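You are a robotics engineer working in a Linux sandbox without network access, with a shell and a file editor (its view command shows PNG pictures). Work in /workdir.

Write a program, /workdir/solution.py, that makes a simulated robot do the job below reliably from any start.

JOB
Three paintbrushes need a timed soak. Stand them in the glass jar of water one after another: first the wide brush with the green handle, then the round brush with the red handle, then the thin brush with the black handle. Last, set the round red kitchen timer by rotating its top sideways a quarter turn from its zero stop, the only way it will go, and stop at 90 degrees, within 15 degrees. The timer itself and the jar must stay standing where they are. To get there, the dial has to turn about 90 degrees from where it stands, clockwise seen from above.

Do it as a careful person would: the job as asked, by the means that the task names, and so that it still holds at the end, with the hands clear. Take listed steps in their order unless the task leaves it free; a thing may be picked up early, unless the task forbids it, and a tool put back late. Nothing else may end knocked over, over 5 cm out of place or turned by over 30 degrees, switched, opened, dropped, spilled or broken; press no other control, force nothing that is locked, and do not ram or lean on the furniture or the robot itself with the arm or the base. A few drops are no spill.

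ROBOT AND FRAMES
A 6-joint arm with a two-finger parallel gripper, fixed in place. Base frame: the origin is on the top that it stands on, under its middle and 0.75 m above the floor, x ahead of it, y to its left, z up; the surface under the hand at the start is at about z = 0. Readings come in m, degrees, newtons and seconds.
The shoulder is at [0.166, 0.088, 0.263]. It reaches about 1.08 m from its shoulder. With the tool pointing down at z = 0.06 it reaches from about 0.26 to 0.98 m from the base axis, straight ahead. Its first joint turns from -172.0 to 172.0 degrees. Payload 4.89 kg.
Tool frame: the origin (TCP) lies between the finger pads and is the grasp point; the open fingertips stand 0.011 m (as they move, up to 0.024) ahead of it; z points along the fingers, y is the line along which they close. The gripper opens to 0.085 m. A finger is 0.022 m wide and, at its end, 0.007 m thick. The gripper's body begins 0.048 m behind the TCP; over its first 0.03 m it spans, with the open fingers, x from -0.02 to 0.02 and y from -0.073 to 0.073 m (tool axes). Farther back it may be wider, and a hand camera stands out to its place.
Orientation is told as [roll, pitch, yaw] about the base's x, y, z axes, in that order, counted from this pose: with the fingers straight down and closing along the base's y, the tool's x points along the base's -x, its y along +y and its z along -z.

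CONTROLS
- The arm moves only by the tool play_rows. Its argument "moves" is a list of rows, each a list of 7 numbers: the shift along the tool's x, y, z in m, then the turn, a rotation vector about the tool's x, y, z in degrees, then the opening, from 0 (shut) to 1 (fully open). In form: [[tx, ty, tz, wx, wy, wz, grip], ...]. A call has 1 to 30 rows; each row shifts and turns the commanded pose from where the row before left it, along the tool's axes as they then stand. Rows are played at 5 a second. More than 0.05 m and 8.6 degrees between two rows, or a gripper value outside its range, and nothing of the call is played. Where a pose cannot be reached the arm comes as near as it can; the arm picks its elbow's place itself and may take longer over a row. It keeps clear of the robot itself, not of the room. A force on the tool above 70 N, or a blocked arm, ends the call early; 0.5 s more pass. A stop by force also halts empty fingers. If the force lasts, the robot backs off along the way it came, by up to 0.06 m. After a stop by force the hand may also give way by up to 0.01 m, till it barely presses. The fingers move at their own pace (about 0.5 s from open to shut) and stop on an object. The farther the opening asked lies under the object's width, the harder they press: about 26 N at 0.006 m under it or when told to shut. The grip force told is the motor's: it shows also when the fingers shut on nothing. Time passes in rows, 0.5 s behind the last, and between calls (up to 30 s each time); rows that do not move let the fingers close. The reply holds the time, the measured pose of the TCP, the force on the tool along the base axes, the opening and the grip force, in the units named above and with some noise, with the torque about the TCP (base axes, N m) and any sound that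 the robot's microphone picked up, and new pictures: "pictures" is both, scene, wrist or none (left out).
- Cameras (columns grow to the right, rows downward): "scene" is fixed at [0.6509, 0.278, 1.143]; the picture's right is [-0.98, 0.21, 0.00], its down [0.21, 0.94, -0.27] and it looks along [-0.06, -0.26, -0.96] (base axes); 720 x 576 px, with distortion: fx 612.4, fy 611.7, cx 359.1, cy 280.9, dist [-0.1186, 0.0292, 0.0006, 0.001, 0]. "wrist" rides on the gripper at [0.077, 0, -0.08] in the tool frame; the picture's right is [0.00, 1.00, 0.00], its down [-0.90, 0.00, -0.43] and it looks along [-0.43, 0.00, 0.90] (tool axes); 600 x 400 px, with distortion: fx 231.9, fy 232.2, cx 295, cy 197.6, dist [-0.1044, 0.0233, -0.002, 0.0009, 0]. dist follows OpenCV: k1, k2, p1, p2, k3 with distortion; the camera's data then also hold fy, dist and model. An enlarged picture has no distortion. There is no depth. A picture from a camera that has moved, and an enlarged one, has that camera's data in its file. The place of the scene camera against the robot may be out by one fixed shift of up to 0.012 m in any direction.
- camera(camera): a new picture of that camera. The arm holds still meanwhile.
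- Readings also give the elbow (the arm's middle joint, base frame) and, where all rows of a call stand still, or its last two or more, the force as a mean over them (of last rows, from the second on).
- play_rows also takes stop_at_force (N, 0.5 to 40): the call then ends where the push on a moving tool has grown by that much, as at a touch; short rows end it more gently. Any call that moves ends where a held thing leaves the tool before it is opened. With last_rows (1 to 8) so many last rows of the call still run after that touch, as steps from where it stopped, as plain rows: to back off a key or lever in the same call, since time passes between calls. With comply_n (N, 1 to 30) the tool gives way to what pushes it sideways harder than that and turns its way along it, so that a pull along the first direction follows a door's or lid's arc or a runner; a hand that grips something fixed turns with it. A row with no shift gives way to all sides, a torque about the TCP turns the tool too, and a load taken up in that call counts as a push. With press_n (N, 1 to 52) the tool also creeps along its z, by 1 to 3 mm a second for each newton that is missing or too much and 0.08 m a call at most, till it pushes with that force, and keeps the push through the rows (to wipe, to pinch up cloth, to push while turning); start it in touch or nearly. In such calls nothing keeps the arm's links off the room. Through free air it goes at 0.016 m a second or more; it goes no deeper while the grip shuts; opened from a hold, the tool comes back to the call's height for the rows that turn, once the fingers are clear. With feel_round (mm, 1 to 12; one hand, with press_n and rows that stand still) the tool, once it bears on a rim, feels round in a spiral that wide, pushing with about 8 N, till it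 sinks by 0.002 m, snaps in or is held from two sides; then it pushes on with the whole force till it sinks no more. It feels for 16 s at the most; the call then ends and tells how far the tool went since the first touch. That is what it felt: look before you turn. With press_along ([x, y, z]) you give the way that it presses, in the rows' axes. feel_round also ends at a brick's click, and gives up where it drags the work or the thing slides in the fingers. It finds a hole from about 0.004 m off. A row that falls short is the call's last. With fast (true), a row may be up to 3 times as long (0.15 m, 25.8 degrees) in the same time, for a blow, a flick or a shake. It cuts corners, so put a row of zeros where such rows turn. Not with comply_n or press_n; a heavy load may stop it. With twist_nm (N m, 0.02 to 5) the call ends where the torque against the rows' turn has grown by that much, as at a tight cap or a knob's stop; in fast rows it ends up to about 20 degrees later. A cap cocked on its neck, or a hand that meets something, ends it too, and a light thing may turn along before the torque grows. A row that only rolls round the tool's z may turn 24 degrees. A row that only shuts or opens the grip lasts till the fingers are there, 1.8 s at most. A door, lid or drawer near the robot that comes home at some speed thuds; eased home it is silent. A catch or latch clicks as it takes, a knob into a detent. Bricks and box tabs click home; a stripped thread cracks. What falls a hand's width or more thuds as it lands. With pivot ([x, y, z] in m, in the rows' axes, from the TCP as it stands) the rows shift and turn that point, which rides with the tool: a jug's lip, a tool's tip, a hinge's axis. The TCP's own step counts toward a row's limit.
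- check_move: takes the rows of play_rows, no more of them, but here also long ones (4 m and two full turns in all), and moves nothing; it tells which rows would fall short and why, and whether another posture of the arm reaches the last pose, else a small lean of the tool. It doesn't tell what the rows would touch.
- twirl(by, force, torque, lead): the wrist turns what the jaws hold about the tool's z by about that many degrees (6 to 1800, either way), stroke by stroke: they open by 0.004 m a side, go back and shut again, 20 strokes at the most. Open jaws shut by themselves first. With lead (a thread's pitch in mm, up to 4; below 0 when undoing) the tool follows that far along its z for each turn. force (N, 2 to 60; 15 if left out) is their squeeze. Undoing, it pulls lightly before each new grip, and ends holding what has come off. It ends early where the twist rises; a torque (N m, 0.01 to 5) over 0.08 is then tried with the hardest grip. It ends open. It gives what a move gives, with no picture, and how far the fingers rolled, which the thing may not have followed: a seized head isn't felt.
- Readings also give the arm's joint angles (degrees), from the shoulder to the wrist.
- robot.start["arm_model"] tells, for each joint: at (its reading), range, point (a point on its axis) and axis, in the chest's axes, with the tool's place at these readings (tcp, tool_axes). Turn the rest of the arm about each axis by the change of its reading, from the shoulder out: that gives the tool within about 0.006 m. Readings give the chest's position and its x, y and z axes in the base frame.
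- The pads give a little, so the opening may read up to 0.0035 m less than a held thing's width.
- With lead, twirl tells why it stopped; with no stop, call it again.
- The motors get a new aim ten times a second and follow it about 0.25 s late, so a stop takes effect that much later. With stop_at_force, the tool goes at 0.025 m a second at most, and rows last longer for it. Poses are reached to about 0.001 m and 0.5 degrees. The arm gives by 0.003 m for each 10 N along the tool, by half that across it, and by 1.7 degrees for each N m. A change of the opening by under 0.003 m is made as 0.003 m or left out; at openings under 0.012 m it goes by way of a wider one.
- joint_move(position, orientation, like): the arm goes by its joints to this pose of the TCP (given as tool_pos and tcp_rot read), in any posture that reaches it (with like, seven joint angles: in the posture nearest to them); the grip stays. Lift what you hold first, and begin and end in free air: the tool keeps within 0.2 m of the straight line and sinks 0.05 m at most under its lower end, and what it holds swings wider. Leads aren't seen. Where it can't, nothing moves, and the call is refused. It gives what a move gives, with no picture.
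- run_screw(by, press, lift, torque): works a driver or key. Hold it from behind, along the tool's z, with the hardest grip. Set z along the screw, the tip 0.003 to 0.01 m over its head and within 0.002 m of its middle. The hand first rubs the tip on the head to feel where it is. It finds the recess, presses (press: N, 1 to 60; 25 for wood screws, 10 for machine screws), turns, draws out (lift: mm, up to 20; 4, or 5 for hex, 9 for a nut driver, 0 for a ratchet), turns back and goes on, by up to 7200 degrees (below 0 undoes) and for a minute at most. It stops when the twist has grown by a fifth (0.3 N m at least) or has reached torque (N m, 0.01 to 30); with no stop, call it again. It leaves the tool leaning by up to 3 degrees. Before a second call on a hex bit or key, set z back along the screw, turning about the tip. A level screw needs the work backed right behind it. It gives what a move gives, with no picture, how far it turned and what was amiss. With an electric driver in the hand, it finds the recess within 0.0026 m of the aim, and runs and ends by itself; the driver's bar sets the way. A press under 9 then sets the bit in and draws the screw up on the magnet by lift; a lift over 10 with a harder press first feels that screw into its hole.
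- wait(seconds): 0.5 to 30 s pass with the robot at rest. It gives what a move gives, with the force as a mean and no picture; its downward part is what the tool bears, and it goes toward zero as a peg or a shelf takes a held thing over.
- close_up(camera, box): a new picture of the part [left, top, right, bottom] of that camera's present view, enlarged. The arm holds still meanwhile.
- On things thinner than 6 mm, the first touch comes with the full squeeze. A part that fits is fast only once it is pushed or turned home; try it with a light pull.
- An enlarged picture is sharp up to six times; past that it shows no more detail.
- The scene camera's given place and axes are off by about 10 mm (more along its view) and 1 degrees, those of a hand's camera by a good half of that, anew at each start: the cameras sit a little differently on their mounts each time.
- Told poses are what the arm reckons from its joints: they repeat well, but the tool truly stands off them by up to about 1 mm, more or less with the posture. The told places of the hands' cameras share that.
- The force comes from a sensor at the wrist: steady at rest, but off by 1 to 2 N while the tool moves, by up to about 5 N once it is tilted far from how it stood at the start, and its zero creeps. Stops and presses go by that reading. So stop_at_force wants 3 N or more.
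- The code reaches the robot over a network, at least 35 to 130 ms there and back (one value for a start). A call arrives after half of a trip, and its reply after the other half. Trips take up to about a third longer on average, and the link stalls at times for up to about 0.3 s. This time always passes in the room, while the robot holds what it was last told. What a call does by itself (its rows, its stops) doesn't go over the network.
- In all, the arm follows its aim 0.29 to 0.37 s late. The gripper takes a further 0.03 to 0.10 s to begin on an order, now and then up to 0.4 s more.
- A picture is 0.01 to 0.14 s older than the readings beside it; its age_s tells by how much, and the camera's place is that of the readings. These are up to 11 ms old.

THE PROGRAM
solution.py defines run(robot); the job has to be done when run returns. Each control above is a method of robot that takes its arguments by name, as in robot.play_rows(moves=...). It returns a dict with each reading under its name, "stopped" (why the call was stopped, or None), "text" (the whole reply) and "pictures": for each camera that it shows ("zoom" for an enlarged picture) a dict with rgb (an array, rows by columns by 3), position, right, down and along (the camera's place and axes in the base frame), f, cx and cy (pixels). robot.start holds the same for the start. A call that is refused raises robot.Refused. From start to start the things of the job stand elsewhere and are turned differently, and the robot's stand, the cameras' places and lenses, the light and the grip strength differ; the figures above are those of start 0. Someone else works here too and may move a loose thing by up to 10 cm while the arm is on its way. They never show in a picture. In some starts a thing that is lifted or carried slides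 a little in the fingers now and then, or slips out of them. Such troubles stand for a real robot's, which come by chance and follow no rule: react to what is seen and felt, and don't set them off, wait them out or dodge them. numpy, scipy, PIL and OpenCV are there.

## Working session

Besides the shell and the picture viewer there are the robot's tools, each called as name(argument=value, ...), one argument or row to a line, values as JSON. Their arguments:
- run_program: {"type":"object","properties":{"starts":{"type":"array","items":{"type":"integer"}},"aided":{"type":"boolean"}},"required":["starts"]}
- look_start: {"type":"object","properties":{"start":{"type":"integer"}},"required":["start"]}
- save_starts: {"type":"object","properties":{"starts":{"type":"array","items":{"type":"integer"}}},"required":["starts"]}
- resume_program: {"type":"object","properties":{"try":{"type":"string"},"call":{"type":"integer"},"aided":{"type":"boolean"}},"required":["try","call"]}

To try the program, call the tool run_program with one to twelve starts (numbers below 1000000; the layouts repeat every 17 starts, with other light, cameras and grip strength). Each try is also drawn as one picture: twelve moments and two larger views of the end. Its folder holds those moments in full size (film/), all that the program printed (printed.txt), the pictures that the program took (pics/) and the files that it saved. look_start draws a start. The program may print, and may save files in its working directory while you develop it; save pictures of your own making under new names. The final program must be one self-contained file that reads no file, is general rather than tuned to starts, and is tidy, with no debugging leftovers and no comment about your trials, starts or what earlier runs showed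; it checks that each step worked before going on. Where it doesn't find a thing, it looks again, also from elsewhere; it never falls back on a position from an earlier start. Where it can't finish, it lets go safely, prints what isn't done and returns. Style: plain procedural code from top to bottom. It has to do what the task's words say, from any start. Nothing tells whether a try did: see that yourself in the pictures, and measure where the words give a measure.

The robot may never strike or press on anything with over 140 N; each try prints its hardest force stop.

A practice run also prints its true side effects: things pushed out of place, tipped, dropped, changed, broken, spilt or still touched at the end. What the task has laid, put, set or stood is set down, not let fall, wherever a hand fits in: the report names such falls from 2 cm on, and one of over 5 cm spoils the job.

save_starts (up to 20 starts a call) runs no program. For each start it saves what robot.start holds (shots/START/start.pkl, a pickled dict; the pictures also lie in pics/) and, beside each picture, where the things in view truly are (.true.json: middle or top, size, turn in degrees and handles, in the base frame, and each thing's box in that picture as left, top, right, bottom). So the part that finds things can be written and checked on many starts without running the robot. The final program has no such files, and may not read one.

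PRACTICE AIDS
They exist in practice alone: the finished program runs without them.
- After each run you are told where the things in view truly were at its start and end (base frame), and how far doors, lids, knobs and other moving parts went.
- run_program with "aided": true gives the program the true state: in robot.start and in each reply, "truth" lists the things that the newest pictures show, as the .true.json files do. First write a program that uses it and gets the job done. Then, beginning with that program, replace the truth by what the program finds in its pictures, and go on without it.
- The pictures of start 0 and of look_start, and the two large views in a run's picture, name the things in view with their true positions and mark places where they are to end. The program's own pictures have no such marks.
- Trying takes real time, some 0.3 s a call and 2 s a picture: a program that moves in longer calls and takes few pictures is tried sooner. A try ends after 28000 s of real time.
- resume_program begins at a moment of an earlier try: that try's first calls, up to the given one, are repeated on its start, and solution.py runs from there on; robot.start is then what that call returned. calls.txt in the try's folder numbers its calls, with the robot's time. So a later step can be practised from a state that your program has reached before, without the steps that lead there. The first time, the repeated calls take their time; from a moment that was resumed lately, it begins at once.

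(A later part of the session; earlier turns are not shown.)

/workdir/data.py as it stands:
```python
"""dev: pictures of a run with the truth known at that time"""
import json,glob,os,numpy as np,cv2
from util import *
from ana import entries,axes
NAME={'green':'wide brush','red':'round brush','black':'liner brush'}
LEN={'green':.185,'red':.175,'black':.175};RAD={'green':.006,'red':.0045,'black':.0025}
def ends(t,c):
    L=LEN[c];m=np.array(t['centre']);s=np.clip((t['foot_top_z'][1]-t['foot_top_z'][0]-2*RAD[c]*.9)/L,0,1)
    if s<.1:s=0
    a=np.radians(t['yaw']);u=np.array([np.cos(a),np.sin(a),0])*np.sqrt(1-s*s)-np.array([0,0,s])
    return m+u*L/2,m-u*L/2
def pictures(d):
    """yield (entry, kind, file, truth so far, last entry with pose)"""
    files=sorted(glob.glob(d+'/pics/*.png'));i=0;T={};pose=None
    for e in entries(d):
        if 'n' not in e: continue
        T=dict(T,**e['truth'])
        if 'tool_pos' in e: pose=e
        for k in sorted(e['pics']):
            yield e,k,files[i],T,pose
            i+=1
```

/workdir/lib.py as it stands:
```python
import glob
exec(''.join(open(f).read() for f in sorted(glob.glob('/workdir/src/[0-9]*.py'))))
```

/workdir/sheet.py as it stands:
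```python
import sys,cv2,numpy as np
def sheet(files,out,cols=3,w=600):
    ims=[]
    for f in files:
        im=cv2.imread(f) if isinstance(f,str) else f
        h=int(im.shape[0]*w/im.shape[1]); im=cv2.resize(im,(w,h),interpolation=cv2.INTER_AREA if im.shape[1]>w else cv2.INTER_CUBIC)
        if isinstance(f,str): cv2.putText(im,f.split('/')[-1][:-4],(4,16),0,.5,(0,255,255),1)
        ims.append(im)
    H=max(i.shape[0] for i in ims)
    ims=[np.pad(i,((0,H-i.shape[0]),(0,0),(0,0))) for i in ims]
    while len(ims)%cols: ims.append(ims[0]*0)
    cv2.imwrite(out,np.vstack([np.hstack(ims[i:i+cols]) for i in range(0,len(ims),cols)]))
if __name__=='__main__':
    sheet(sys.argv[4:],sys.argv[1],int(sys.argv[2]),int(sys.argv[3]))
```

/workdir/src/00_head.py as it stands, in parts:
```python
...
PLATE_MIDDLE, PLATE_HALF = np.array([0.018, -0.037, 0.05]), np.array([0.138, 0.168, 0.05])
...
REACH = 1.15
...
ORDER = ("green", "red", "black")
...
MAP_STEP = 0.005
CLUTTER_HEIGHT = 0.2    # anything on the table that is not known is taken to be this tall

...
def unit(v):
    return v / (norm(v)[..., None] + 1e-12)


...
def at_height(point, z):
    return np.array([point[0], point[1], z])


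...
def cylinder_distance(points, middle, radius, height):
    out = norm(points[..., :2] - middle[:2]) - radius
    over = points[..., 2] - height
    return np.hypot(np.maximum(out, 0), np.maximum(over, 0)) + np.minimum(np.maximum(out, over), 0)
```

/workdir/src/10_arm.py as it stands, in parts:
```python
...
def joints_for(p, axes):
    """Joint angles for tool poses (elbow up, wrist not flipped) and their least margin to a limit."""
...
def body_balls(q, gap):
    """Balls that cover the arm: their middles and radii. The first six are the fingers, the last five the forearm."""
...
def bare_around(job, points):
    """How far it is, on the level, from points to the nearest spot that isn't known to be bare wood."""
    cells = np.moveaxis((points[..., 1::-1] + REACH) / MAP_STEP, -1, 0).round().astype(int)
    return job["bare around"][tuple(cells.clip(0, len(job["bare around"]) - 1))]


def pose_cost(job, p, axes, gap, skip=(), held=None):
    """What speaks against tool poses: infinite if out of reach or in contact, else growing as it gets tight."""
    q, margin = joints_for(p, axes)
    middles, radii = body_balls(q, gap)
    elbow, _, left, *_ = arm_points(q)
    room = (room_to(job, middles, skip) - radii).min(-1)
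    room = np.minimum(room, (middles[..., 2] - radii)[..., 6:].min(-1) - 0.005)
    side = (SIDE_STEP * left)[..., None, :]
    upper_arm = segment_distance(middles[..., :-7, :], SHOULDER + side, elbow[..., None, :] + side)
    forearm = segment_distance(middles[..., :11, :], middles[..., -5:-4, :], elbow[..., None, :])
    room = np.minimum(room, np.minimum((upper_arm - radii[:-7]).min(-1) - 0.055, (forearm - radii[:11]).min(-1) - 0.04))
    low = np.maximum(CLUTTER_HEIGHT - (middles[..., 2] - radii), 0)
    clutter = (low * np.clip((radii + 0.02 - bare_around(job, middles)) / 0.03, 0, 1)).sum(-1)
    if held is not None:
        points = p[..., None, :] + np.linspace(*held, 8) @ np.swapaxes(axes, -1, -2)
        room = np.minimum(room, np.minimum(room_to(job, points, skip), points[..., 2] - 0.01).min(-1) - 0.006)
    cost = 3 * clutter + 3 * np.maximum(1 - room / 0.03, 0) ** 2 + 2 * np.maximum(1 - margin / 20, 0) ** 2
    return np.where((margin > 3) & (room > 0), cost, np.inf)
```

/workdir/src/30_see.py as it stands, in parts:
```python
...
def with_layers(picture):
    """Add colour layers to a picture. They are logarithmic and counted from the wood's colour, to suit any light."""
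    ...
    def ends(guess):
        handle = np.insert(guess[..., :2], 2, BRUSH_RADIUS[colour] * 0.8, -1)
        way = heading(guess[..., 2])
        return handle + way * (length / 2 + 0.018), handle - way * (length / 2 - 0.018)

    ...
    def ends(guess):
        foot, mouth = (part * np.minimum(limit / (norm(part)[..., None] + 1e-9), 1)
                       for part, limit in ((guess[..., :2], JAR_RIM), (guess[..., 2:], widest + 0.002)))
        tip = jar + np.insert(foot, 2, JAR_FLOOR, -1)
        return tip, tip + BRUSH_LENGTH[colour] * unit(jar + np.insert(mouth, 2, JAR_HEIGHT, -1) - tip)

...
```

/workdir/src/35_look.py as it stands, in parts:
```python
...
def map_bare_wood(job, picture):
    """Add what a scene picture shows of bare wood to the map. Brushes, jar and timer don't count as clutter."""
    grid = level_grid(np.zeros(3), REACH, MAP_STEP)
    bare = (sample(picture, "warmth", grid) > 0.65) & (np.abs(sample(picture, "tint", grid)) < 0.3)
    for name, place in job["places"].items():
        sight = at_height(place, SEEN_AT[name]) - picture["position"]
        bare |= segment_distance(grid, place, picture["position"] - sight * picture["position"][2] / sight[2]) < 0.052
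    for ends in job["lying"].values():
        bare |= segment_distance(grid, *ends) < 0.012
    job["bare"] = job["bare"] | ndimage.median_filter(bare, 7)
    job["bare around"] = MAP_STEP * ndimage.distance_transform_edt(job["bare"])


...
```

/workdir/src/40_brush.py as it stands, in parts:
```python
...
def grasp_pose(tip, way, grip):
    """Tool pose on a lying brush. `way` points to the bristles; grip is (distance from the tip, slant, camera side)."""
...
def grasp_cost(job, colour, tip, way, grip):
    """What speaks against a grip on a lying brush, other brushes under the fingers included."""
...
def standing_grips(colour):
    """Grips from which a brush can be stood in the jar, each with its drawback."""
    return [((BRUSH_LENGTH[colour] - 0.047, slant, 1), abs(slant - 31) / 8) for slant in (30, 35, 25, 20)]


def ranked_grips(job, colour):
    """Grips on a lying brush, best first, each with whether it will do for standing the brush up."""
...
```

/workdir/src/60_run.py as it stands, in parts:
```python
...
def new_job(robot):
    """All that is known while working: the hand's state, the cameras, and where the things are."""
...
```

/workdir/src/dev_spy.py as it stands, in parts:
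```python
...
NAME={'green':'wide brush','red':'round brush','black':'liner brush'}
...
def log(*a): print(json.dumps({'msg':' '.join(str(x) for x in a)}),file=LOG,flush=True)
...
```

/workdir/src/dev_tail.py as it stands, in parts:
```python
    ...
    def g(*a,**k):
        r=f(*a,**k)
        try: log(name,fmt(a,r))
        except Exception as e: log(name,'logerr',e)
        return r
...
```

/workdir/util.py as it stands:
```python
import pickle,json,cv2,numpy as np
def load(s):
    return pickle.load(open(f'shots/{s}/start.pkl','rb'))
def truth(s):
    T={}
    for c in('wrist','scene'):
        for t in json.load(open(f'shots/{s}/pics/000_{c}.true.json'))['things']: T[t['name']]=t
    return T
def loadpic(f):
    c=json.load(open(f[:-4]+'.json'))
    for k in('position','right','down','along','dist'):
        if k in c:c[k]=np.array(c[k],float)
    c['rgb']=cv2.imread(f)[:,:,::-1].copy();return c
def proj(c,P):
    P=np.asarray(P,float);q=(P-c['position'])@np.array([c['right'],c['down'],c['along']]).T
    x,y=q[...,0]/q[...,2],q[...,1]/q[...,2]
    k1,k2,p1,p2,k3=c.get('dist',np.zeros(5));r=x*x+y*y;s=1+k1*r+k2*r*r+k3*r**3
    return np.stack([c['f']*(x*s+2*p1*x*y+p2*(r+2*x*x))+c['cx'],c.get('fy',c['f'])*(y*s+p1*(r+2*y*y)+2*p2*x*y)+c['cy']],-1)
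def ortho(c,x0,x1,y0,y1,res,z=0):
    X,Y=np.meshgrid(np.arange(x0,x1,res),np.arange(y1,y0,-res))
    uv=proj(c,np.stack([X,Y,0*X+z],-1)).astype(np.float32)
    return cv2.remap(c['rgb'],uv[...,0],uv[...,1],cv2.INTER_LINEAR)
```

View /workdir/tmp/h.png

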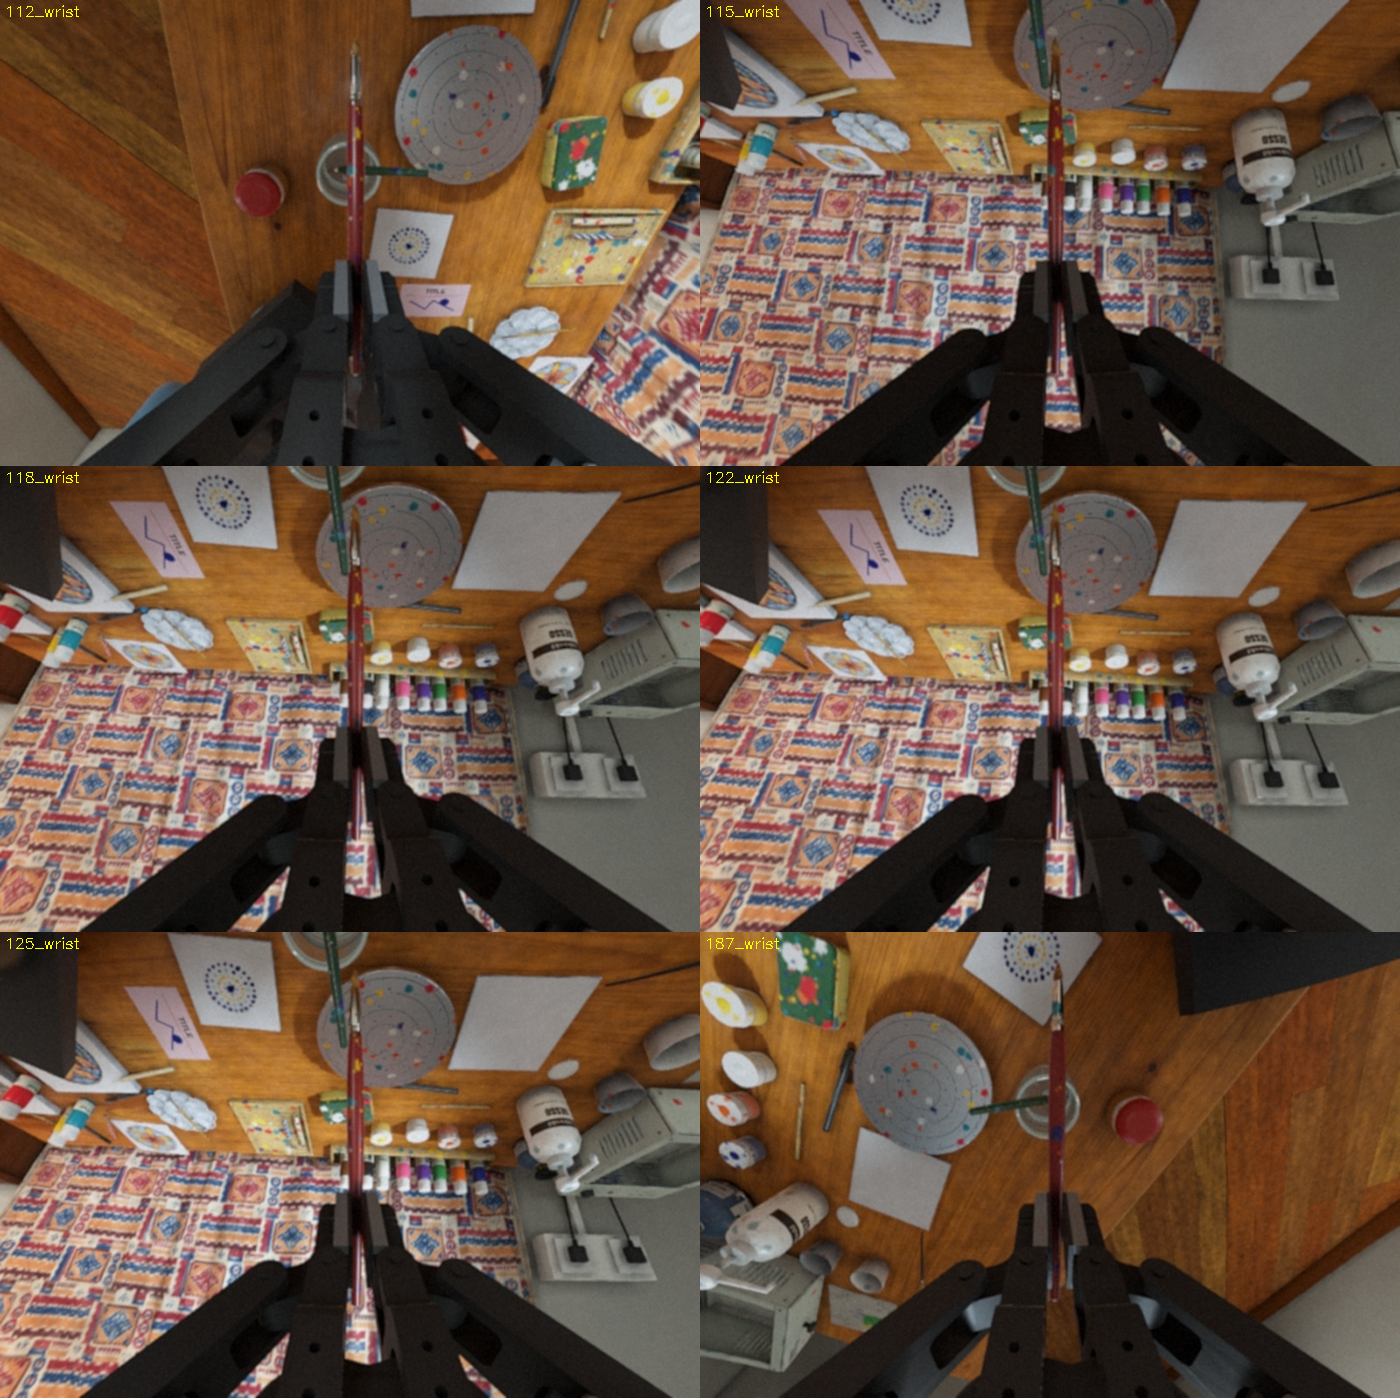

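```bash
cd /workdir && ls runs && cat > tmp/t_list.py <<'EOF'
import sys,glob,os;sys.path.insert(0,'/workdir')
import data,numpy as np
from ana import axes as AX
from collections import Counter
for d in sorted(glob.glob('runs/*')):
    if not os.path.exists(d+'/log.jsonl'): continue
    C=Counter()
    try:
      for e,k,f,T,pose in data.pictures(d):
        if 0.001<pose['finger_gap']<.012: C[(k,tuple(e.get('stack',[])[:3]))]+=1
    except Exception as x: print('err',x)
    print(d,dict(C))
EOF
python3 tmp/t_list.py | cut -c1-420
```

```text
002_start0
003_start0
004_start7
006_start0
007_start13
008_start2
008_start7
009_start2
010_start10
010_start15
010_start3
010_start4
010_start5
010_start7
013_start10
013_start3
013_start7
014_start2
runs/010_start10 {('zoom', ('look_at_held', 'run')): 3, ('wrist', ('wrist', 'look_at_jar', 'stand_in_jar')): 3, ('zoom', ('zoom', 'look_at_jar', 'stand_in_jar')): 3, ('zoom', ('look_at_held', 'stand_in_jar', 'run')): 3}
runs/010_start15 {('zoom', ('look_at_held', 'run')): 3, ('wrist', ('wrist', 'look_at_jar', 'stand_in_jar')): 3, ('zoom', ('zoom', 'look_at_jar', 'stand_in_jar')): 3, ('zoom', ('look_at_held', 'stand_in_jar', 'run')): 3}
runs/010_start3 {('zoom', ('look_at_held', 'run')): 3, ('wrist', ('wrist', 'look_at_jar', 'stand_in_jar')): 3, ('zoom', ('zoom', 'look_at_jar', 'stand_in_jar')): 3, ('zoom', ('look_at_held', 'stand_in_jar', 'run')): 3}
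runs/010_start4 {('zoom', ('look_at_held', 'run')): 3, ('wrist', ('wrist', 'look_at_jar', 'stand_in_jar')): 3, ('zoom', ('zoom', 'look_at_jar', 'stand_in_jar')): 3, ('zoom', ('look_at_held', 'stand_in_jar', 'run')): 3}
runs/010_start5 {('zoom', ('look_at_held', 'run')): 3, ('wrist', ('wrist', 'look_at_jar', 'stand_in_jar')): 3, ('zoom', ('zoom', 'look_at_jar', 'stand_in_jar')): 3, ('zoom', ('look_at_held', 'stand_in_jar', 'run')): 3}
runs/010_start7 {('zoom', ('look_at_held', 'run')): 3, ('wrist', ('wrist', 'look_at_jar', 'stand_in_jar')): 3, ('zoom', ('zoom', 'look_at_jar', 'stand_in_jar')): 3, ('zoom', ('look_at_held', 'stand_in_jar', 'run')): 3}
runs/013_start10 {}
runs/013_start3 {}
runs/013_start7 {}
runs/014_start2 {('zoom', ('look', 'look_down_at', 'g')): 6, ('wrist', ('look', 'look_at_held', 'stand_in_jar')): 23, ('wrist', ('look', 'stand_in_jar', 'soak')): 6, ('wrist', ('look', 'look_at_held', 'lay_down')): 2}
```

```bash
cd /workdir && python3 sheet.py tmp/all.png 4 400 $(for s in 0 1 3 4 5 6 8 9 10 11 12 14 15 16 7 13; do echo shots/$s/pics/000_scene.png; done)
```

```text
(no output)
```

View /workdir/tmp/all.png

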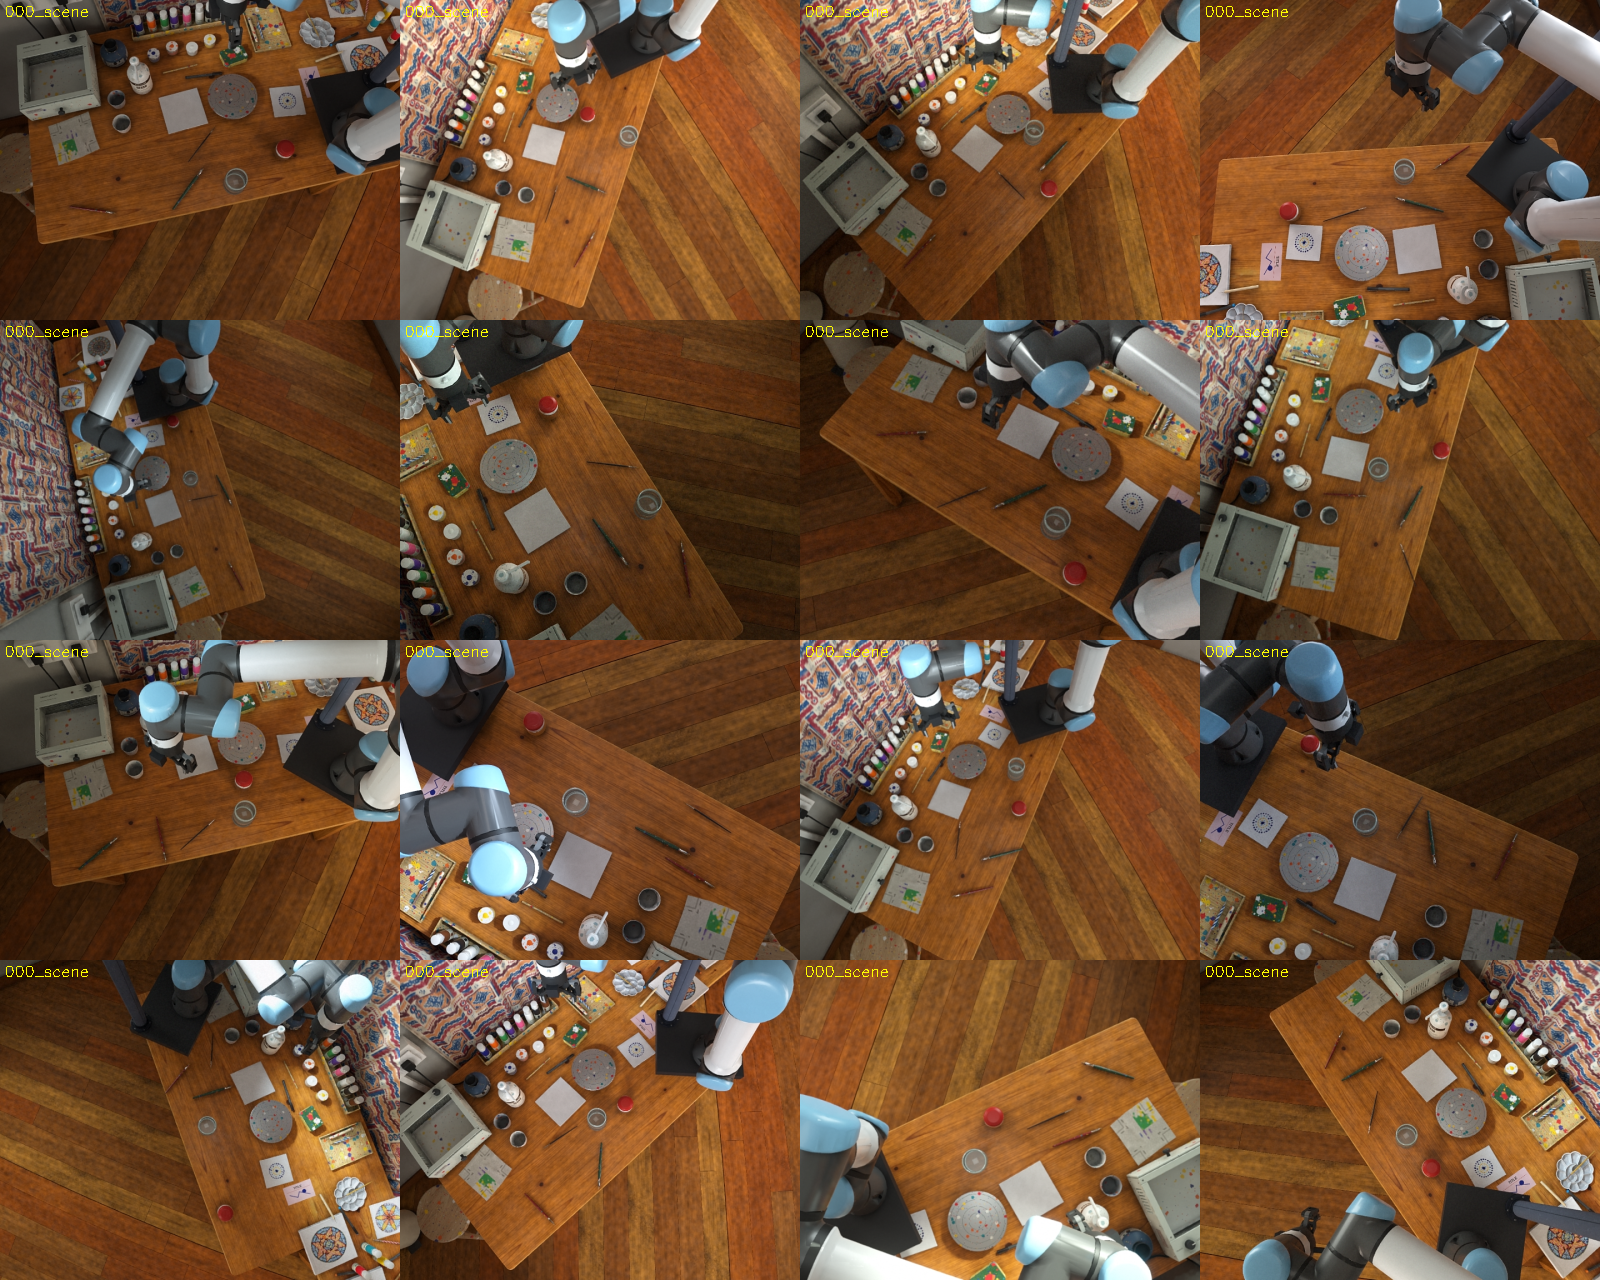

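```bash
cd /workdir && cat > tmp/t_tri.py <<'EOF'
import sys;sys.path.insert(0,'/workdir')
import util,cv2,numpy as np
from util import *
a=loadpic('runs/014_start2/pics/118_wrist.png');b=loadpic('runs/014_start2/pics/000_scene.png')
# draw height ladders over candidate ground points
out=[]
import glob
for c,box in((a,(400,60,600,260)),(b,(300,0,520,220))):
    im=cv2.resize(c['rgb'][box[1]:box[3],box[0]:box[2],::-1],(800,800),interpolation=cv2.INTER_CUBIC)
    out.append(im)
cv2.imwrite('tmp/tri.png',np.hstack(out))
EOF
python3 tmp/t_tri.py
```

```text
(no output)
```

View /workdir/tmp/tri.png

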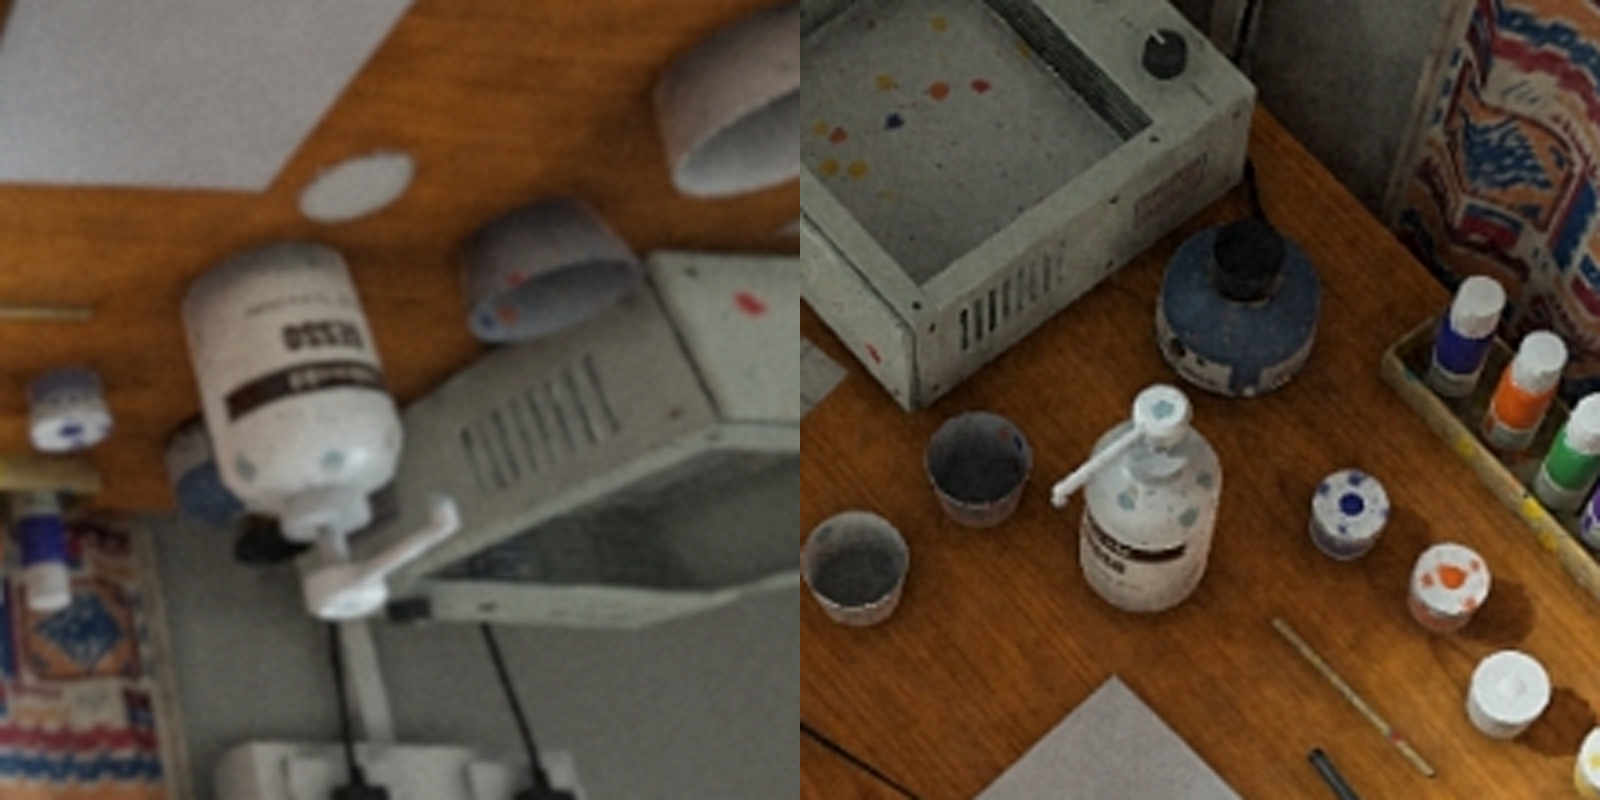

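```bash
cd /workdir && cat > tmp/t_tri2.py <<'EOF'
import sys;sys.path.insert(0,'/workdir')
from util import *
from scipy.optimize import least_squares
a=loadpic('runs/014_start2/pics/118_wrist.png');b=loadpic('runs/014_start2/pics/000_scene.png')
for n,pa,pb in(('pump',(345,607),(1163,408)),('dryer corner',(718,428),(918,308)),('dryer bottom',(650,257),(912,408)),('mixer',(270,555),(1248,245))):
    ua=np.array(pa)/4+(400,60);ub=(np.array(pb)-(800,0))*220/800+(300,0)
    r=least_squares(lambda P:np.r_[proj(a,P)-ua,proj(b,P)-ub],[.7,.3,.1]);print(n,r.x.round(3),r.fun.round(1))
EOF
python3 tmp/t_tri2.py
```

```text
pump [0.787 0.257 0.173] [ 0.8 -0.2  1.   0.1]
dryer corner [0.889 0.414 0.088] [-1.6  0.9 -3.1  0.4]
dryer bottom [ 0.876  0.418 -0.006] [-1.   0.6 -1.9  0.3]
mixer [0.961 0.213 0.077] [-0.5  0.1 -0.5 -0.1]
```

```bash
cd /workdir && cat > tmp/desk.py <<'EOF'
import sys;sys.path.insert(0,'/workdir')
from util import *
import pickle
def o(s):
    c=loadpic(f'shots/{s}/pics/000_scene.png');im=ortho(c,-.5,1.2,-1.1,1.1,.002);g=cv2.cvtColor(im,cv2.COLOR_RGB2GRAY)
    return cv2.SIFT_create(contrastThreshold=.02).detectAndCompute(cv2.createCLAHE(2,(8,8)).apply(g),None)
xy=lambda k:np.array([-.5+.002*k.pt[0],1.1-.002*k.pt[1]])
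k0,d0=o(2);M={}
for s in range(17):
    k,d=o(s);m=[a for a,b in cv2.BFMatcher().knnMatch(d0,d,2) if a.distance<.8*b.distance]
    A,inl=cv2.estimateAffinePartial2D(np.array([xy(k0[a.queryIdx]) for a in m]),np.array([xy(k[a.trainIdx]) for a in m]),ransacReprojThreshold=.008)
    M[s]=A;print(s,inl.sum(),np.hypot(*A[0,:2]).round(3),(A@[.787,.257,1]).round(2),end='; ')
pickle.dump(M,open('tmp/desk.pkl','wb'))
EOF
python3 tmp/desk.py
cat > tmp/t_plan.py <<'EOF'
import sys;sys.path.insert(0,'/workdir')
from lib import *
import util,data,pickle
M=pickle.load(open('tmp/desk.pkl','rb'))
class R: pass
def make(s):
    r=R();r.start=util.load(s);job=new_job(r);T=util.truth(s)
    for k in (s+17,s+34):
        T=dict(util.truth(k),**T)
    job['places']={'jar':at_height(T['rinse jar']['centre'],0),'timer':at_height(T['dial']['centre'],0)}
    job['lying']={c:np.array(data.ends(T[data.NAME[c]],c)) for c in ORDER}
    for k in (s,s+17,s+34): map_bare_wood(job,with_layers(util.load(k)['pictures']['scene']))
    job["table"] = ConvexHull(np.concatenate([list(job["places"].values()), *job["lying"].values()])[:, :2])
    return job
def clear(s,p,axes,gap):
    mid,r=body_balls(joints_for(p,axes)[0],gap)
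    W=lambda x,y:np.r_[M[s]@[x,y,1],0]
    return min((cylinder_distance(mid,W(*c),rad,h)-r).min() for c,rad,h in(((.787,.257),.06,.175),((.463,.131),.075,.04),((.93,.47),.06,.09),((.83,.36),.03,.05),((.80,.42),.03,.05)))
if __name__=='__main__':
  for s in range(17):
    job=make(s);out=[]
    for c in ORDER:
        tip,end=job['lying'][c];g,ok=ranked_grips(job,c)[0]
        out.append(f"{c[0]} {int(g[0]*1000)},{g[1]},{g[2]} {'ok' if ok else 'RE'} cost {grasp_cost(job,c,tip,unit(tip-end),g):.1f}/{grasp_cost(job,c,tip,unit(tip-end),standing_grips(c)[0][0]):.1f} clr {clear(s,*grasp_pose(tip,unit(tip-end),g),.036)*1000:.0f}/{clear(s,*grasp_pose(tip,unit(tip-end),standing_grips(c)[0][0]),.036)*1000:.0f}")
        job['lying'].pop(c)
    print(s,' | '.join(out))
EOF
echo; python3 tmp/t_plan.py
```

```text
0 419 0.988 [ 0.73 -0.35]; 1 232 1.003 [ 0.24 -0.77]; 2 10324 1.0 [0.79 0.26]; 3 157 0.998 [ 0.24 -0.72]; 4 128 1.005 [0.47 0.01]; 5 154 0.989 [ 0.73 -0.37]; 6 66 1.025 [ 0.72 -0.39]; 7 192 0.994 [ 0.62 -0.38]; 8 261 1.014 [ 0.75 -0.38]; 9 228 1.01 [ 0.29 -0.76]; 10 232 0.99 [ 0.26 -0.68]; 11 157 1.009 [ 0.87 -0.43]; 12 224 1.008 [ 0.25 -0.79]; 13 1283 0.999 [ 0.24 -0.75]; 14 134 1.01 [ 0.73 -0.37]; 15 561 1.011 [0.43 0.03]; 16 412 0.993 [ 0.24 -0.78]; 
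0 g 138,30,1 ok cost 0.0/0.0 clr 276/276 | r 80,0,1 RE cost 0.4/inf clr 207/186 | b 128,30,1 ok cost 0.0/0.0 clr 146/146
1 g 138,30,1 ok cost 0.2/0.2 clr 107/107 | r 80,0,1 RE cost 0.0/inf clr 231/234 | b 80,20,1 RE cost 0.0/inf clr 61/76
2 g 138,30,1 ok cost 0.0/0.0 clr 252/252 | r 128,30,1 ok cost 3.3/3.3 clr -6/-6 | b 128,25,1 ok cost 1.8/2.5 clr 87/87
3 g 80,0,1 RE cost 1.7/inf clr 124/49 | r 60,0,1 RE cost 3.9/inf clr 97/127 | b 128,25,1 ok cost 1.0/1.7 clr 219/225
4 g 80,0,-1 RE cost 0.4/inf clr 131/94 | r 60,-10,-1 RE cost 0.3/inf clr 253/314 | b 128,30,1 ok cost 1.0/1.0 clr 48/48
5 g 138,30,1 ok cost 0.4/0.4 clr 136/136 | r 80,-10,1 RE cost 0.7/inf clr 179/224 | b 128,30,1 ok cost 0.0/0.0 clr 214/214
6 g 138,30,1 ok cost 0.3/0.3 clr 106/106 | r 80,0,1 RE cost 0.0/inf clr 242/223 | b 128,30,1 ok cost 0.0/0.0 clr 153/153
7 g 80,0,1 RE cost 0.0/inf clr 200/152 | r 128,30,1 ok cost 1.0/1.0 clr 95/95 | b 128,30,1 ok cost 0.6/0.6 clr 105/105
8 g 138,30,1 ok cost 0.7/0.7 clr 49/49 | r 80,0,1 RE cost 0.0/inf clr 150/223 | b 128,30,1 ok cost 0.0/0.0 clr 312/312
9 g 138,30,1 ok cost 2.8/2.8 clr 138/138 | r 128,30,1 ok cost 1.2/1.2 clr -28/-28 | b 80,-20,-1 RE cost 0.0/inf clr 183/274
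10 g 80,0,1 RE cost 0.0/inf clr 187/244 | r 128,30,1 ok cost 0.0/0.0 clr 65/65 | b 128,30,1 ok cost 0.0/0.0 clr 248/248
11 g 138,30,1 ok cost 0.6/0.6 clr 116/116 | r 128,30,1 ok cost 1.6/1.6 clr 104/104 | b 80,20,1 RE cost 0.5/inf clr 271/252
12 g 138,30,1 ok cost 0.0/0.0 clr 255/255 | r 128,30,1 ok cost 0.0/0.0 clr 277/277 | b 128,30,1 ok cost 0.0/0.0 clr 86/86
13 g 138,30,1 ok cost 0.0/0.0 clr 210/210 | r 128,30,1 ok cost 0.0/0.0 clr 242/242 | b 128,30,1 ok cost 0.0/0.0 clr 127/127
14 g 138,30,1 ok cost 0.0/0.0 clr 202/202 | r 128,30,1 ok cost 0.1/0.1 clr 65/65 | b 128,30,1 ok cost 0.0/0.0 clr 263/263
15 g 138,30,1 ok cost 0.0/0.0 clr 204/204 | r 128,30,1 ok cost 0.6/0.6 clr 316/316 | b 60,-20,-1 RE cost 0.8/inf clr 131/20
16 g 138,20,1 ok cost 0.3/3.1 clr 156/132 | r 80,0,1 RE cost 0.0/inf clr 213/83 | b 128,20,1 ok cost 2.9/inf clr 136/103
```

```bash
cd /workdir && python3 - <<'EOF'
import re
s=open('src/10_arm.py').read()
old=s[s.index("    low = np.maximum(CLUTTER_HEIGHT"):s.index("    if held is not None:")]
new='''    low = np.maximum(CLUTTER_HEIGHT - (middles[..., 2] - radii), 0)
    over = np.clip((radii + 0.035 - bare_around(job, middles)) / 0.025, 0, 1)
    clutter = 3 * (low * over).sum(-1) + 15 * (np.minimum(low / 0.02, 1) * over)[..., 11:].max(-1)
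'''
s=s.replace(old,new).replace("cost = 3 * clutter + 3","cost = clutter + 3")
open('src/10_arm.py','w').write(s)
s=open('src/00_head.py').read()
s=s.replace("CLUTTER_HEIGHT = 0.2    #","CLUTTER_HEIGHT = 0.195  #")
open('src/00_head.py','w').write(s)
s=open('src/35_look.py').read()
s=s.replace('''    for name, place in job["places"].items():
        sight''','''    bare |= (np.abs(grid - PLATE_MIDDLE) < PLATE_HALF + 0.025).all(-1)
    for name, place in job["places"].items():
        sight''').replace("Brushes, jar and timer don't count","The stand and the job's things don't count")
open('src/35_look.py','w').write(s)
EOF
python3 tmp/t_plan.py
cat > tmp/t_map.py <<'EOF'
import sys;sys.path.insert(0,'/workdir/tmp')
from t_plan import *
ims=[]
for s in (2,3,9,15,16,4):
    job=make(s);b=(job['bare'][::-1]*200).astype(np.uint8);b=cv2.cvtColor(b,cv2.COLOR_GRAY2BGR)
    px=lambda p:(int((p[0]+REACH)/MAP_STEP),int((REACH-p[1])/MAP_STEP))
    for c,(t,e) in job['lying'].items(): cv2.line(b,px(t),px(e),(0,0,255),2);cv2.circle(b,px(t),3,(255,0,0),-1)
    cv2.circle(b,px(M[s]@[.787,.257,1]),12,(0,200,0),1)
    ims.append(b[:,180:])
cv2.imwrite('tmp/map.png',np.hstack(ims))
EOF
python3 tmp/t_map.py
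```

```text
0 g 138,30,1 ok cost 0.0/0.0 clr 276/276 | r 80,0,1 RE cost 0.4/inf clr 207/186 | b 128,30,1 ok cost 0.0/0.0 clr 146/146
1 g 80,0,1 RE cost 0.0/26.4 clr 207/107 | r 80,0,1 RE cost 0.0/inf clr 231/234 | b 80,10,1 RE cost 0.5/inf clr 62/76
2 g 138,30,1 ok cost 0.0/0.0 clr 252/252 | r 128,30,1 ok cost 34.7/34.7 clr -6/-6 | b 80,10,1 RE cost 0.3/33.6 clr 73/87
3 g 80,0,1 RE cost 1.7/inf clr 124/49 | r 60,0,1 RE cost 35.3/inf clr 97/127 | b 128,25,1 ok cost 1.0/1.7 clr 219/225
4 g 80,0,-1 RE cost 0.4/inf clr 131/94 | r 60,-10,-1 RE cost 0.3/inf clr 253/314 | b 80,-30,1 RE cost 1.1/31.8 clr 28/48
5 g 138,30,1 ok cost 0.4/0.4 clr 136/136 | r 80,-10,1 RE cost 0.7/inf clr 179/224 | b 128,30,1 ok cost 0.0/0.0 clr 214/214
6 g 80,0,1 RE cost 0.0/15.4 clr 123/106 | r 80,0,1 RE cost 0.0/inf clr 242/223 | b 128,20,1 ok cost 0.0/8.2 clr 167/153
7 g 80,0,1 RE cost 0.0/inf clr 200/152 | r 100,10,1 RE cost 1.4/31.5 clr 63/95 | b 80,-20,-1 RE cost 0.0/15.6 clr 132/105
8 g 80,0,1 RE cost 0.0/31.0 clr 142/49 | r 80,0,1 RE cost 0.0/inf clr 150/223 | b 128,30,1 ok cost 0.0/0.0 clr 312/312
9 g 138,30,1 ok cost 2.8/2.8 clr 138/138 | r 80,10,1 RE cost 6.1/33.0 clr 69/-28 | b 80,-20,-1 RE cost 0.0/inf clr 183/274
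10 g 80,0,1 RE cost 0.0/inf clr 187/244 | r 128,30,1 ok cost 0.1/0.1 clr 65/65 | b 128,30,1 ok cost 0.0/0.0 clr 248/248
11 g 100,0,1 RE cost 0.7/15.6 clr 193/116 | r 100,0,-1 RE cost 0.0/16.5 clr 160/104 | b 80,20,1 RE cost 0.5/inf clr 271/252
12 g 138,30,1 ok cost 0.0/0.0 clr 255/255 | r 128,30,1 ok cost 0.0/0.0 clr 277/277 | b 128,30,1 ok cost 0.0/0.0 clr 86/86
13 g 138,30,1 ok cost 0.0/0.0 clr 210/210 | r 128,30,1 ok cost 0.0/0.0 clr 242/242 | b 128,30,1 ok cost 0.0/0.0 clr 127/127
14 g 138,30,1 ok cost 0.0/0.0 clr 202/202 | r 128,20,1 ok cost 0.0/21.6 clr 98/65 | b 128,30,1 ok cost 0.0/0.0 clr 263/263
15 g 138,30,1 ok cost 0.0/0.0 clr 204/204 | r 128,30,1 ok cost 0.6/0.6 clr 316/316 | b 60,-20,-1 RE cost 0.8/inf clr 131/20
16 g 138,20,1 ok cost 1.6/18.1 clr 156/132 | r 80,0,1 RE cost 0.0/inf clr 213/83 | b 80,-20,-1 RE cost 0.1/inf clr 96/103
```

View /workdir/tmp/map.png

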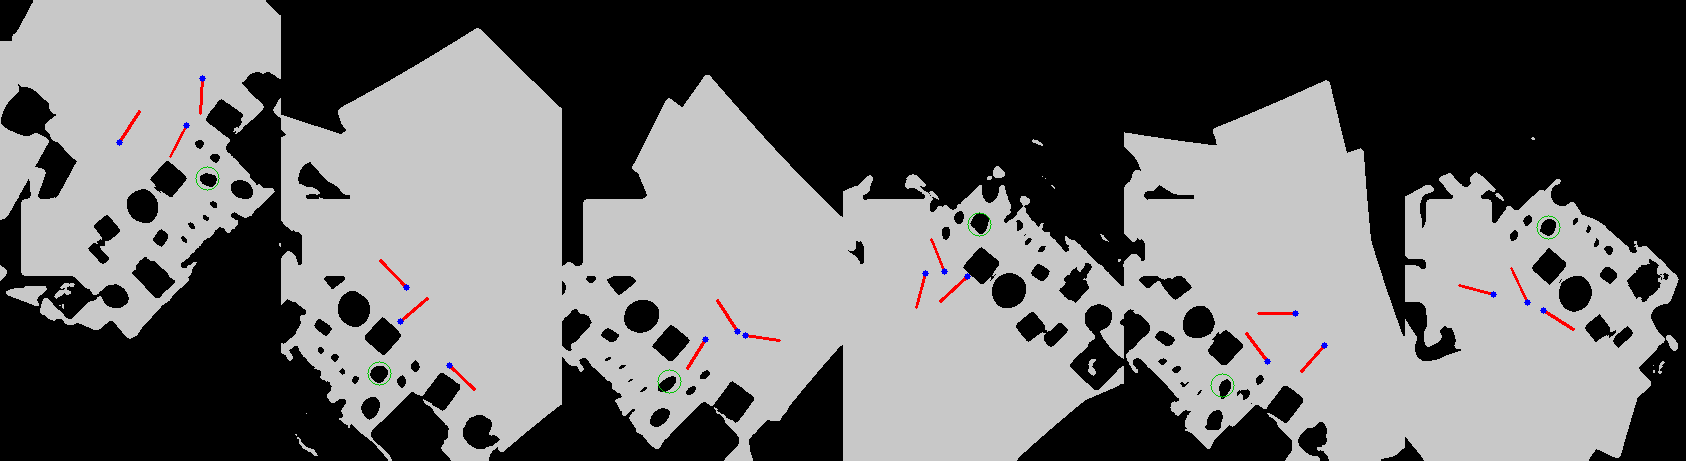

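```bash
cd /workdir && cat > tmp/t_opt.py <<'EOF'
import sys;sys.path.insert(0,'/workdir/tmp')
from t_plan import *
for s,c in((2,'red'),(3,'red'),(9,'red'),(4,'black')):
    job=make(s);tip,end=job['lying'][c]
    for o in ORDER[:ORDER.index(c)]: job['lying'].pop(o)
    out=[]
    for g,ok in ranked_grips(job,c)[:9]+[((r,sl,1),0) for r in(.128,.14) for sl in (10,15,20,25)]:
        p,a=grasp_pose(tip,unit(tip-end),g);q,m=joints_for(p,a);mid,r=body_balls(q,.036)
        out.append(f"{int(g[0]*1000)},{g[1]},{g[2]} c{grasp_cost(job,c,tip,unit(tip-end),g):.0f} clr{clear(s,p,a,.036)*1000:.0f} z{(mid[-10:,2]-r[-10:]).min()*1000:.0f} m{m:.0f}")
    print(s,c,' | '.join(out))
EOF
python3 tmp/t_opt.py
```

```text
2 red 128,30,1 c35 clr-6 z154 m41 | 128,25,1 c34 clr13 z169 m40 | 128,20,1 c34 clr33 z183 m37 | 128,35,1 c35 clr-25 z137 m41 | 80,20,1 c32 clr64 z181 m19 | 100,20,1 c32 clr50 z182 m28 | 80,30,1 c33 clr19 z151 m33 | 60,30,1 c32 clr34 z150 m26 | 80,20,-1 c33 clr64 z181 m19 | 128,10,1 c33 clr73 z205 m22 | 128,15,1 c34 clr53 z195 m30 | 128,20,1 c34 clr33 z183 m37 | 128,25,1 c34 clr13 z169 m40 | 140,10,1 c34 clr66 z205 m27 | 140,15,1 c34 clr46 z195 m34 | 140,20,1 c34 clr27 z183 m40 | 140,25,1 c35 clr9 z170 m41
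3 red 60,0,1 c35 clr97 z220 m13 | 80,-10,1 c34 clr98 z196 m30 | 60,-30,1 c32 clr48 z127 m46 | 60,-10,1 c34 clr95 z196 m39 | 80,-10,-1 c35 clr98 z196 m11 | 80,-20,1 c34 clr73 z165 m42 | 100,-10,1 c35 clr103 z196 m17 | 60,0,-1 c36 clr97 z220 m11 | 60,-20,1 c34 clr66 z165 m45 | 128,10,1 cinf clr120 z224 m-2 | 128,15,1 cinf clr126 z223 m-2 | 128,20,1 cinf clr132 z220 m-2 | 128,25,1 cinf clr130 z216 m-2 | 140,10,1 cinf clr123 z224 m-2 | 140,15,1 cinf clr128 z223 m-2 | 140,20,1 cinf clr134 z220 m-2 | 140,25,1 cinf clr132 z216 m-2
9 red 80,10,1 c6 clr69 z224 m61 | 100,10,1 c6 clr50 z224 m60 | 80,10,-1 c6 clr15 z224 m44 | 60,-20,1 c6 clr126 z184 m63 | 60,-20,-1 c6 clr94 z184 m53 | 100,10,-1 c7 clr-3 z224 m43 | 80,-20,-1 c8 clr74 z183 m52 | 80,-20,1 c8 clr108 z183 m63 | 60,20,1 c8 clr52 z220 m60 | 128,10,1 c12 clr23 z224 m59 | 128,15,1 c15 clr9 z223 m57 | 128,20,1 c27 clr-4 z220 m56 | 128,25,1 c32 clr-17 z216 m54 | 140,10,1 c13 clr11 z224 m58 | 140,15,1 c23 clr-2 z223 m56 | 140,20,1 c32 clr-15 z220 m55 | 140,25,1 c33 clr-27 z216 m53
4 black 80,-30,1 c1 clr28 z133 m44 | 80,-30,-1 c1 clr28 z133 m24 | 60,-20,-1 c2 clr31 z169 m25 | 60,-20,1 c2 clr31 z169 m45 | 60,-30,1 c1 clr33 z134 m40 | 60,-30,-1 c1 clr33 z134 m25 | 80,-40,-1 c1 clr28 z91 m23 | 60,-10,-1 c1 clr29 z198 m23 | 60,-10,1 c1 clr29 z198 m52 | 128,10,1 c14 clr40 z226 m63 | 128,15,1 c27 clr42 z226 m61 | 128,20,1 c31 clr44 z224 m58 | 128,25,1 c31 clr46 z220 m55 | 140,10,1 c25 clr46 z226 m62 | 140,15,1 c31 clr48 z226 m59 | 140,20,1 c31 clr50 z224 m57 | 140,25,1 c32 clr52 z220 m54
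```

```bash
cd /workdir && python3 - <<'EOF'
s=open('src/10_arm.py').read()
s=s.replace("    clutter = 3 * (low * over).sum(-1) + 15 * (np.minimum(low / 0.02, 1) * over)[..., 11:].max(-1)\n",
"    clutter = (low * over) @ np.repeat([3, 30, 100], [11, 5, 10])      # front of the hand, back of the hand, arm\n")
open('src/10_arm.py','w').write(s)
EOF
python3 tmp/t_plan.py
```

```text
0 g 138,30,1 ok cost 0.0/0.0 clr 276/276 | r 80,0,1 RE cost 0.4/inf clr 207/186 | b 128,30,1 ok cost 0.0/0.0 clr 146/146
1 g 138,20,1 ok cost 0.4/5.9 clr 143/107 | r 80,0,1 RE cost 0.0/inf clr 231/234 | b 60,20,1 RE cost 0.7/inf clr 62/76
2 g 138,30,1 ok cost 0.0/0.0 clr 252/252 | r 128,20,1 ok cost 12.1/25.3 clr 33/-6 | b 80,10,1 RE cost 0.3/35.8 clr 73/87
3 g 80,0,1 RE cost 1.7/inf clr 124/49 | r 60,0,1 RE cost 11.0/inf clr 97/127 | b 128,25,1 ok cost 1.0/1.7 clr 219/225
4 g 80,0,-1 RE cost 0.4/inf clr 131/94 | r 60,-10,-1 RE cost 0.3/inf clr 253/314 | b 128,20,1 ok cost 6.8/9.7 clr 44/48
5 g 138,30,1 ok cost 0.4/0.4 clr 136/136 | r 80,-10,1 RE cost 0.7/inf clr 179/224 | b 128,30,1 ok cost 0.0/0.0 clr 214/214
6 g 138,20,1 ok cost 4.4/9.9 clr 143/106 | r 80,0,1 RE cost 0.0/inf clr 242/223 | b 128,25,1 ok cost 0.4/1.8 clr 160/153
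7 g 80,0,1 RE cost 0.0/inf clr 200/152 | r 128,20,1 ok cost 7.6/24.6 clr 89/95 | b 128,20,1 ok cost 4.3/10.8 clr 141/105
8 g 138,20,1 ok cost 3.2/8.2 clr 63/49 | r 80,0,1 RE cost 0.0/inf clr 150/223 | b 128,30,1 ok cost 0.0/0.0 clr 312/312
9 g 138,30,1 ok cost 2.8/2.8 clr 138/138 | r 128,20,1 ok cost 6.0/10.5 clr -4/-28 | b 80,-20,-1 RE cost 0.0/inf clr 183/274
10 g 80,0,1 RE cost 0.0/inf clr 187/244 | r 128,30,1 ok cost 0.0/0.0 clr 65/65 | b 128,30,1 ok cost 0.0/0.0 clr 248/248
11 g 138,20,1 ok cost 4.7/11.6 clr 142/116 | r 128,20,1 ok cost 7.1/17.1 clr 141/104 | b 80,20,1 RE cost 0.5/inf clr 271/252
12 g 138,30,1 ok cost 0.0/0.0 clr 255/255 | r 128,30,1 ok cost 0.0/0.0 clr 277/277 | b 128,30,1 ok cost 0.0/0.0 clr 86/86
13 g 138,30,1 ok cost 0.0/0.0 clr 210/210 | r 128,30,1 ok cost 0.0/0.0 clr 242/242 | b 128,30,1 ok cost 0.0/0.0 clr 127/127
14 g 138,30,1 ok cost 0.0/0.0 clr 202/202 | r 128,25,1 ok cost 0.6/2.8 clr 81/65 | b 128,30,1 ok cost 0.0/0.0 clr 263/263
15 g 138,30,1 ok cost 0.0/0.0 clr 204/204 | r 128,30,1 ok cost 0.6/0.6 clr 316/316 | b 60,-20,-1 RE cost 0.8/inf clr 131/20
16 g 138,20,1 ok cost 0.7/7.7 clr 156/132 | r 80,0,1 RE cost 0.0/inf clr 213/83 | b 80,-20,-1 RE cost 0.1/inf clr 96/103
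```

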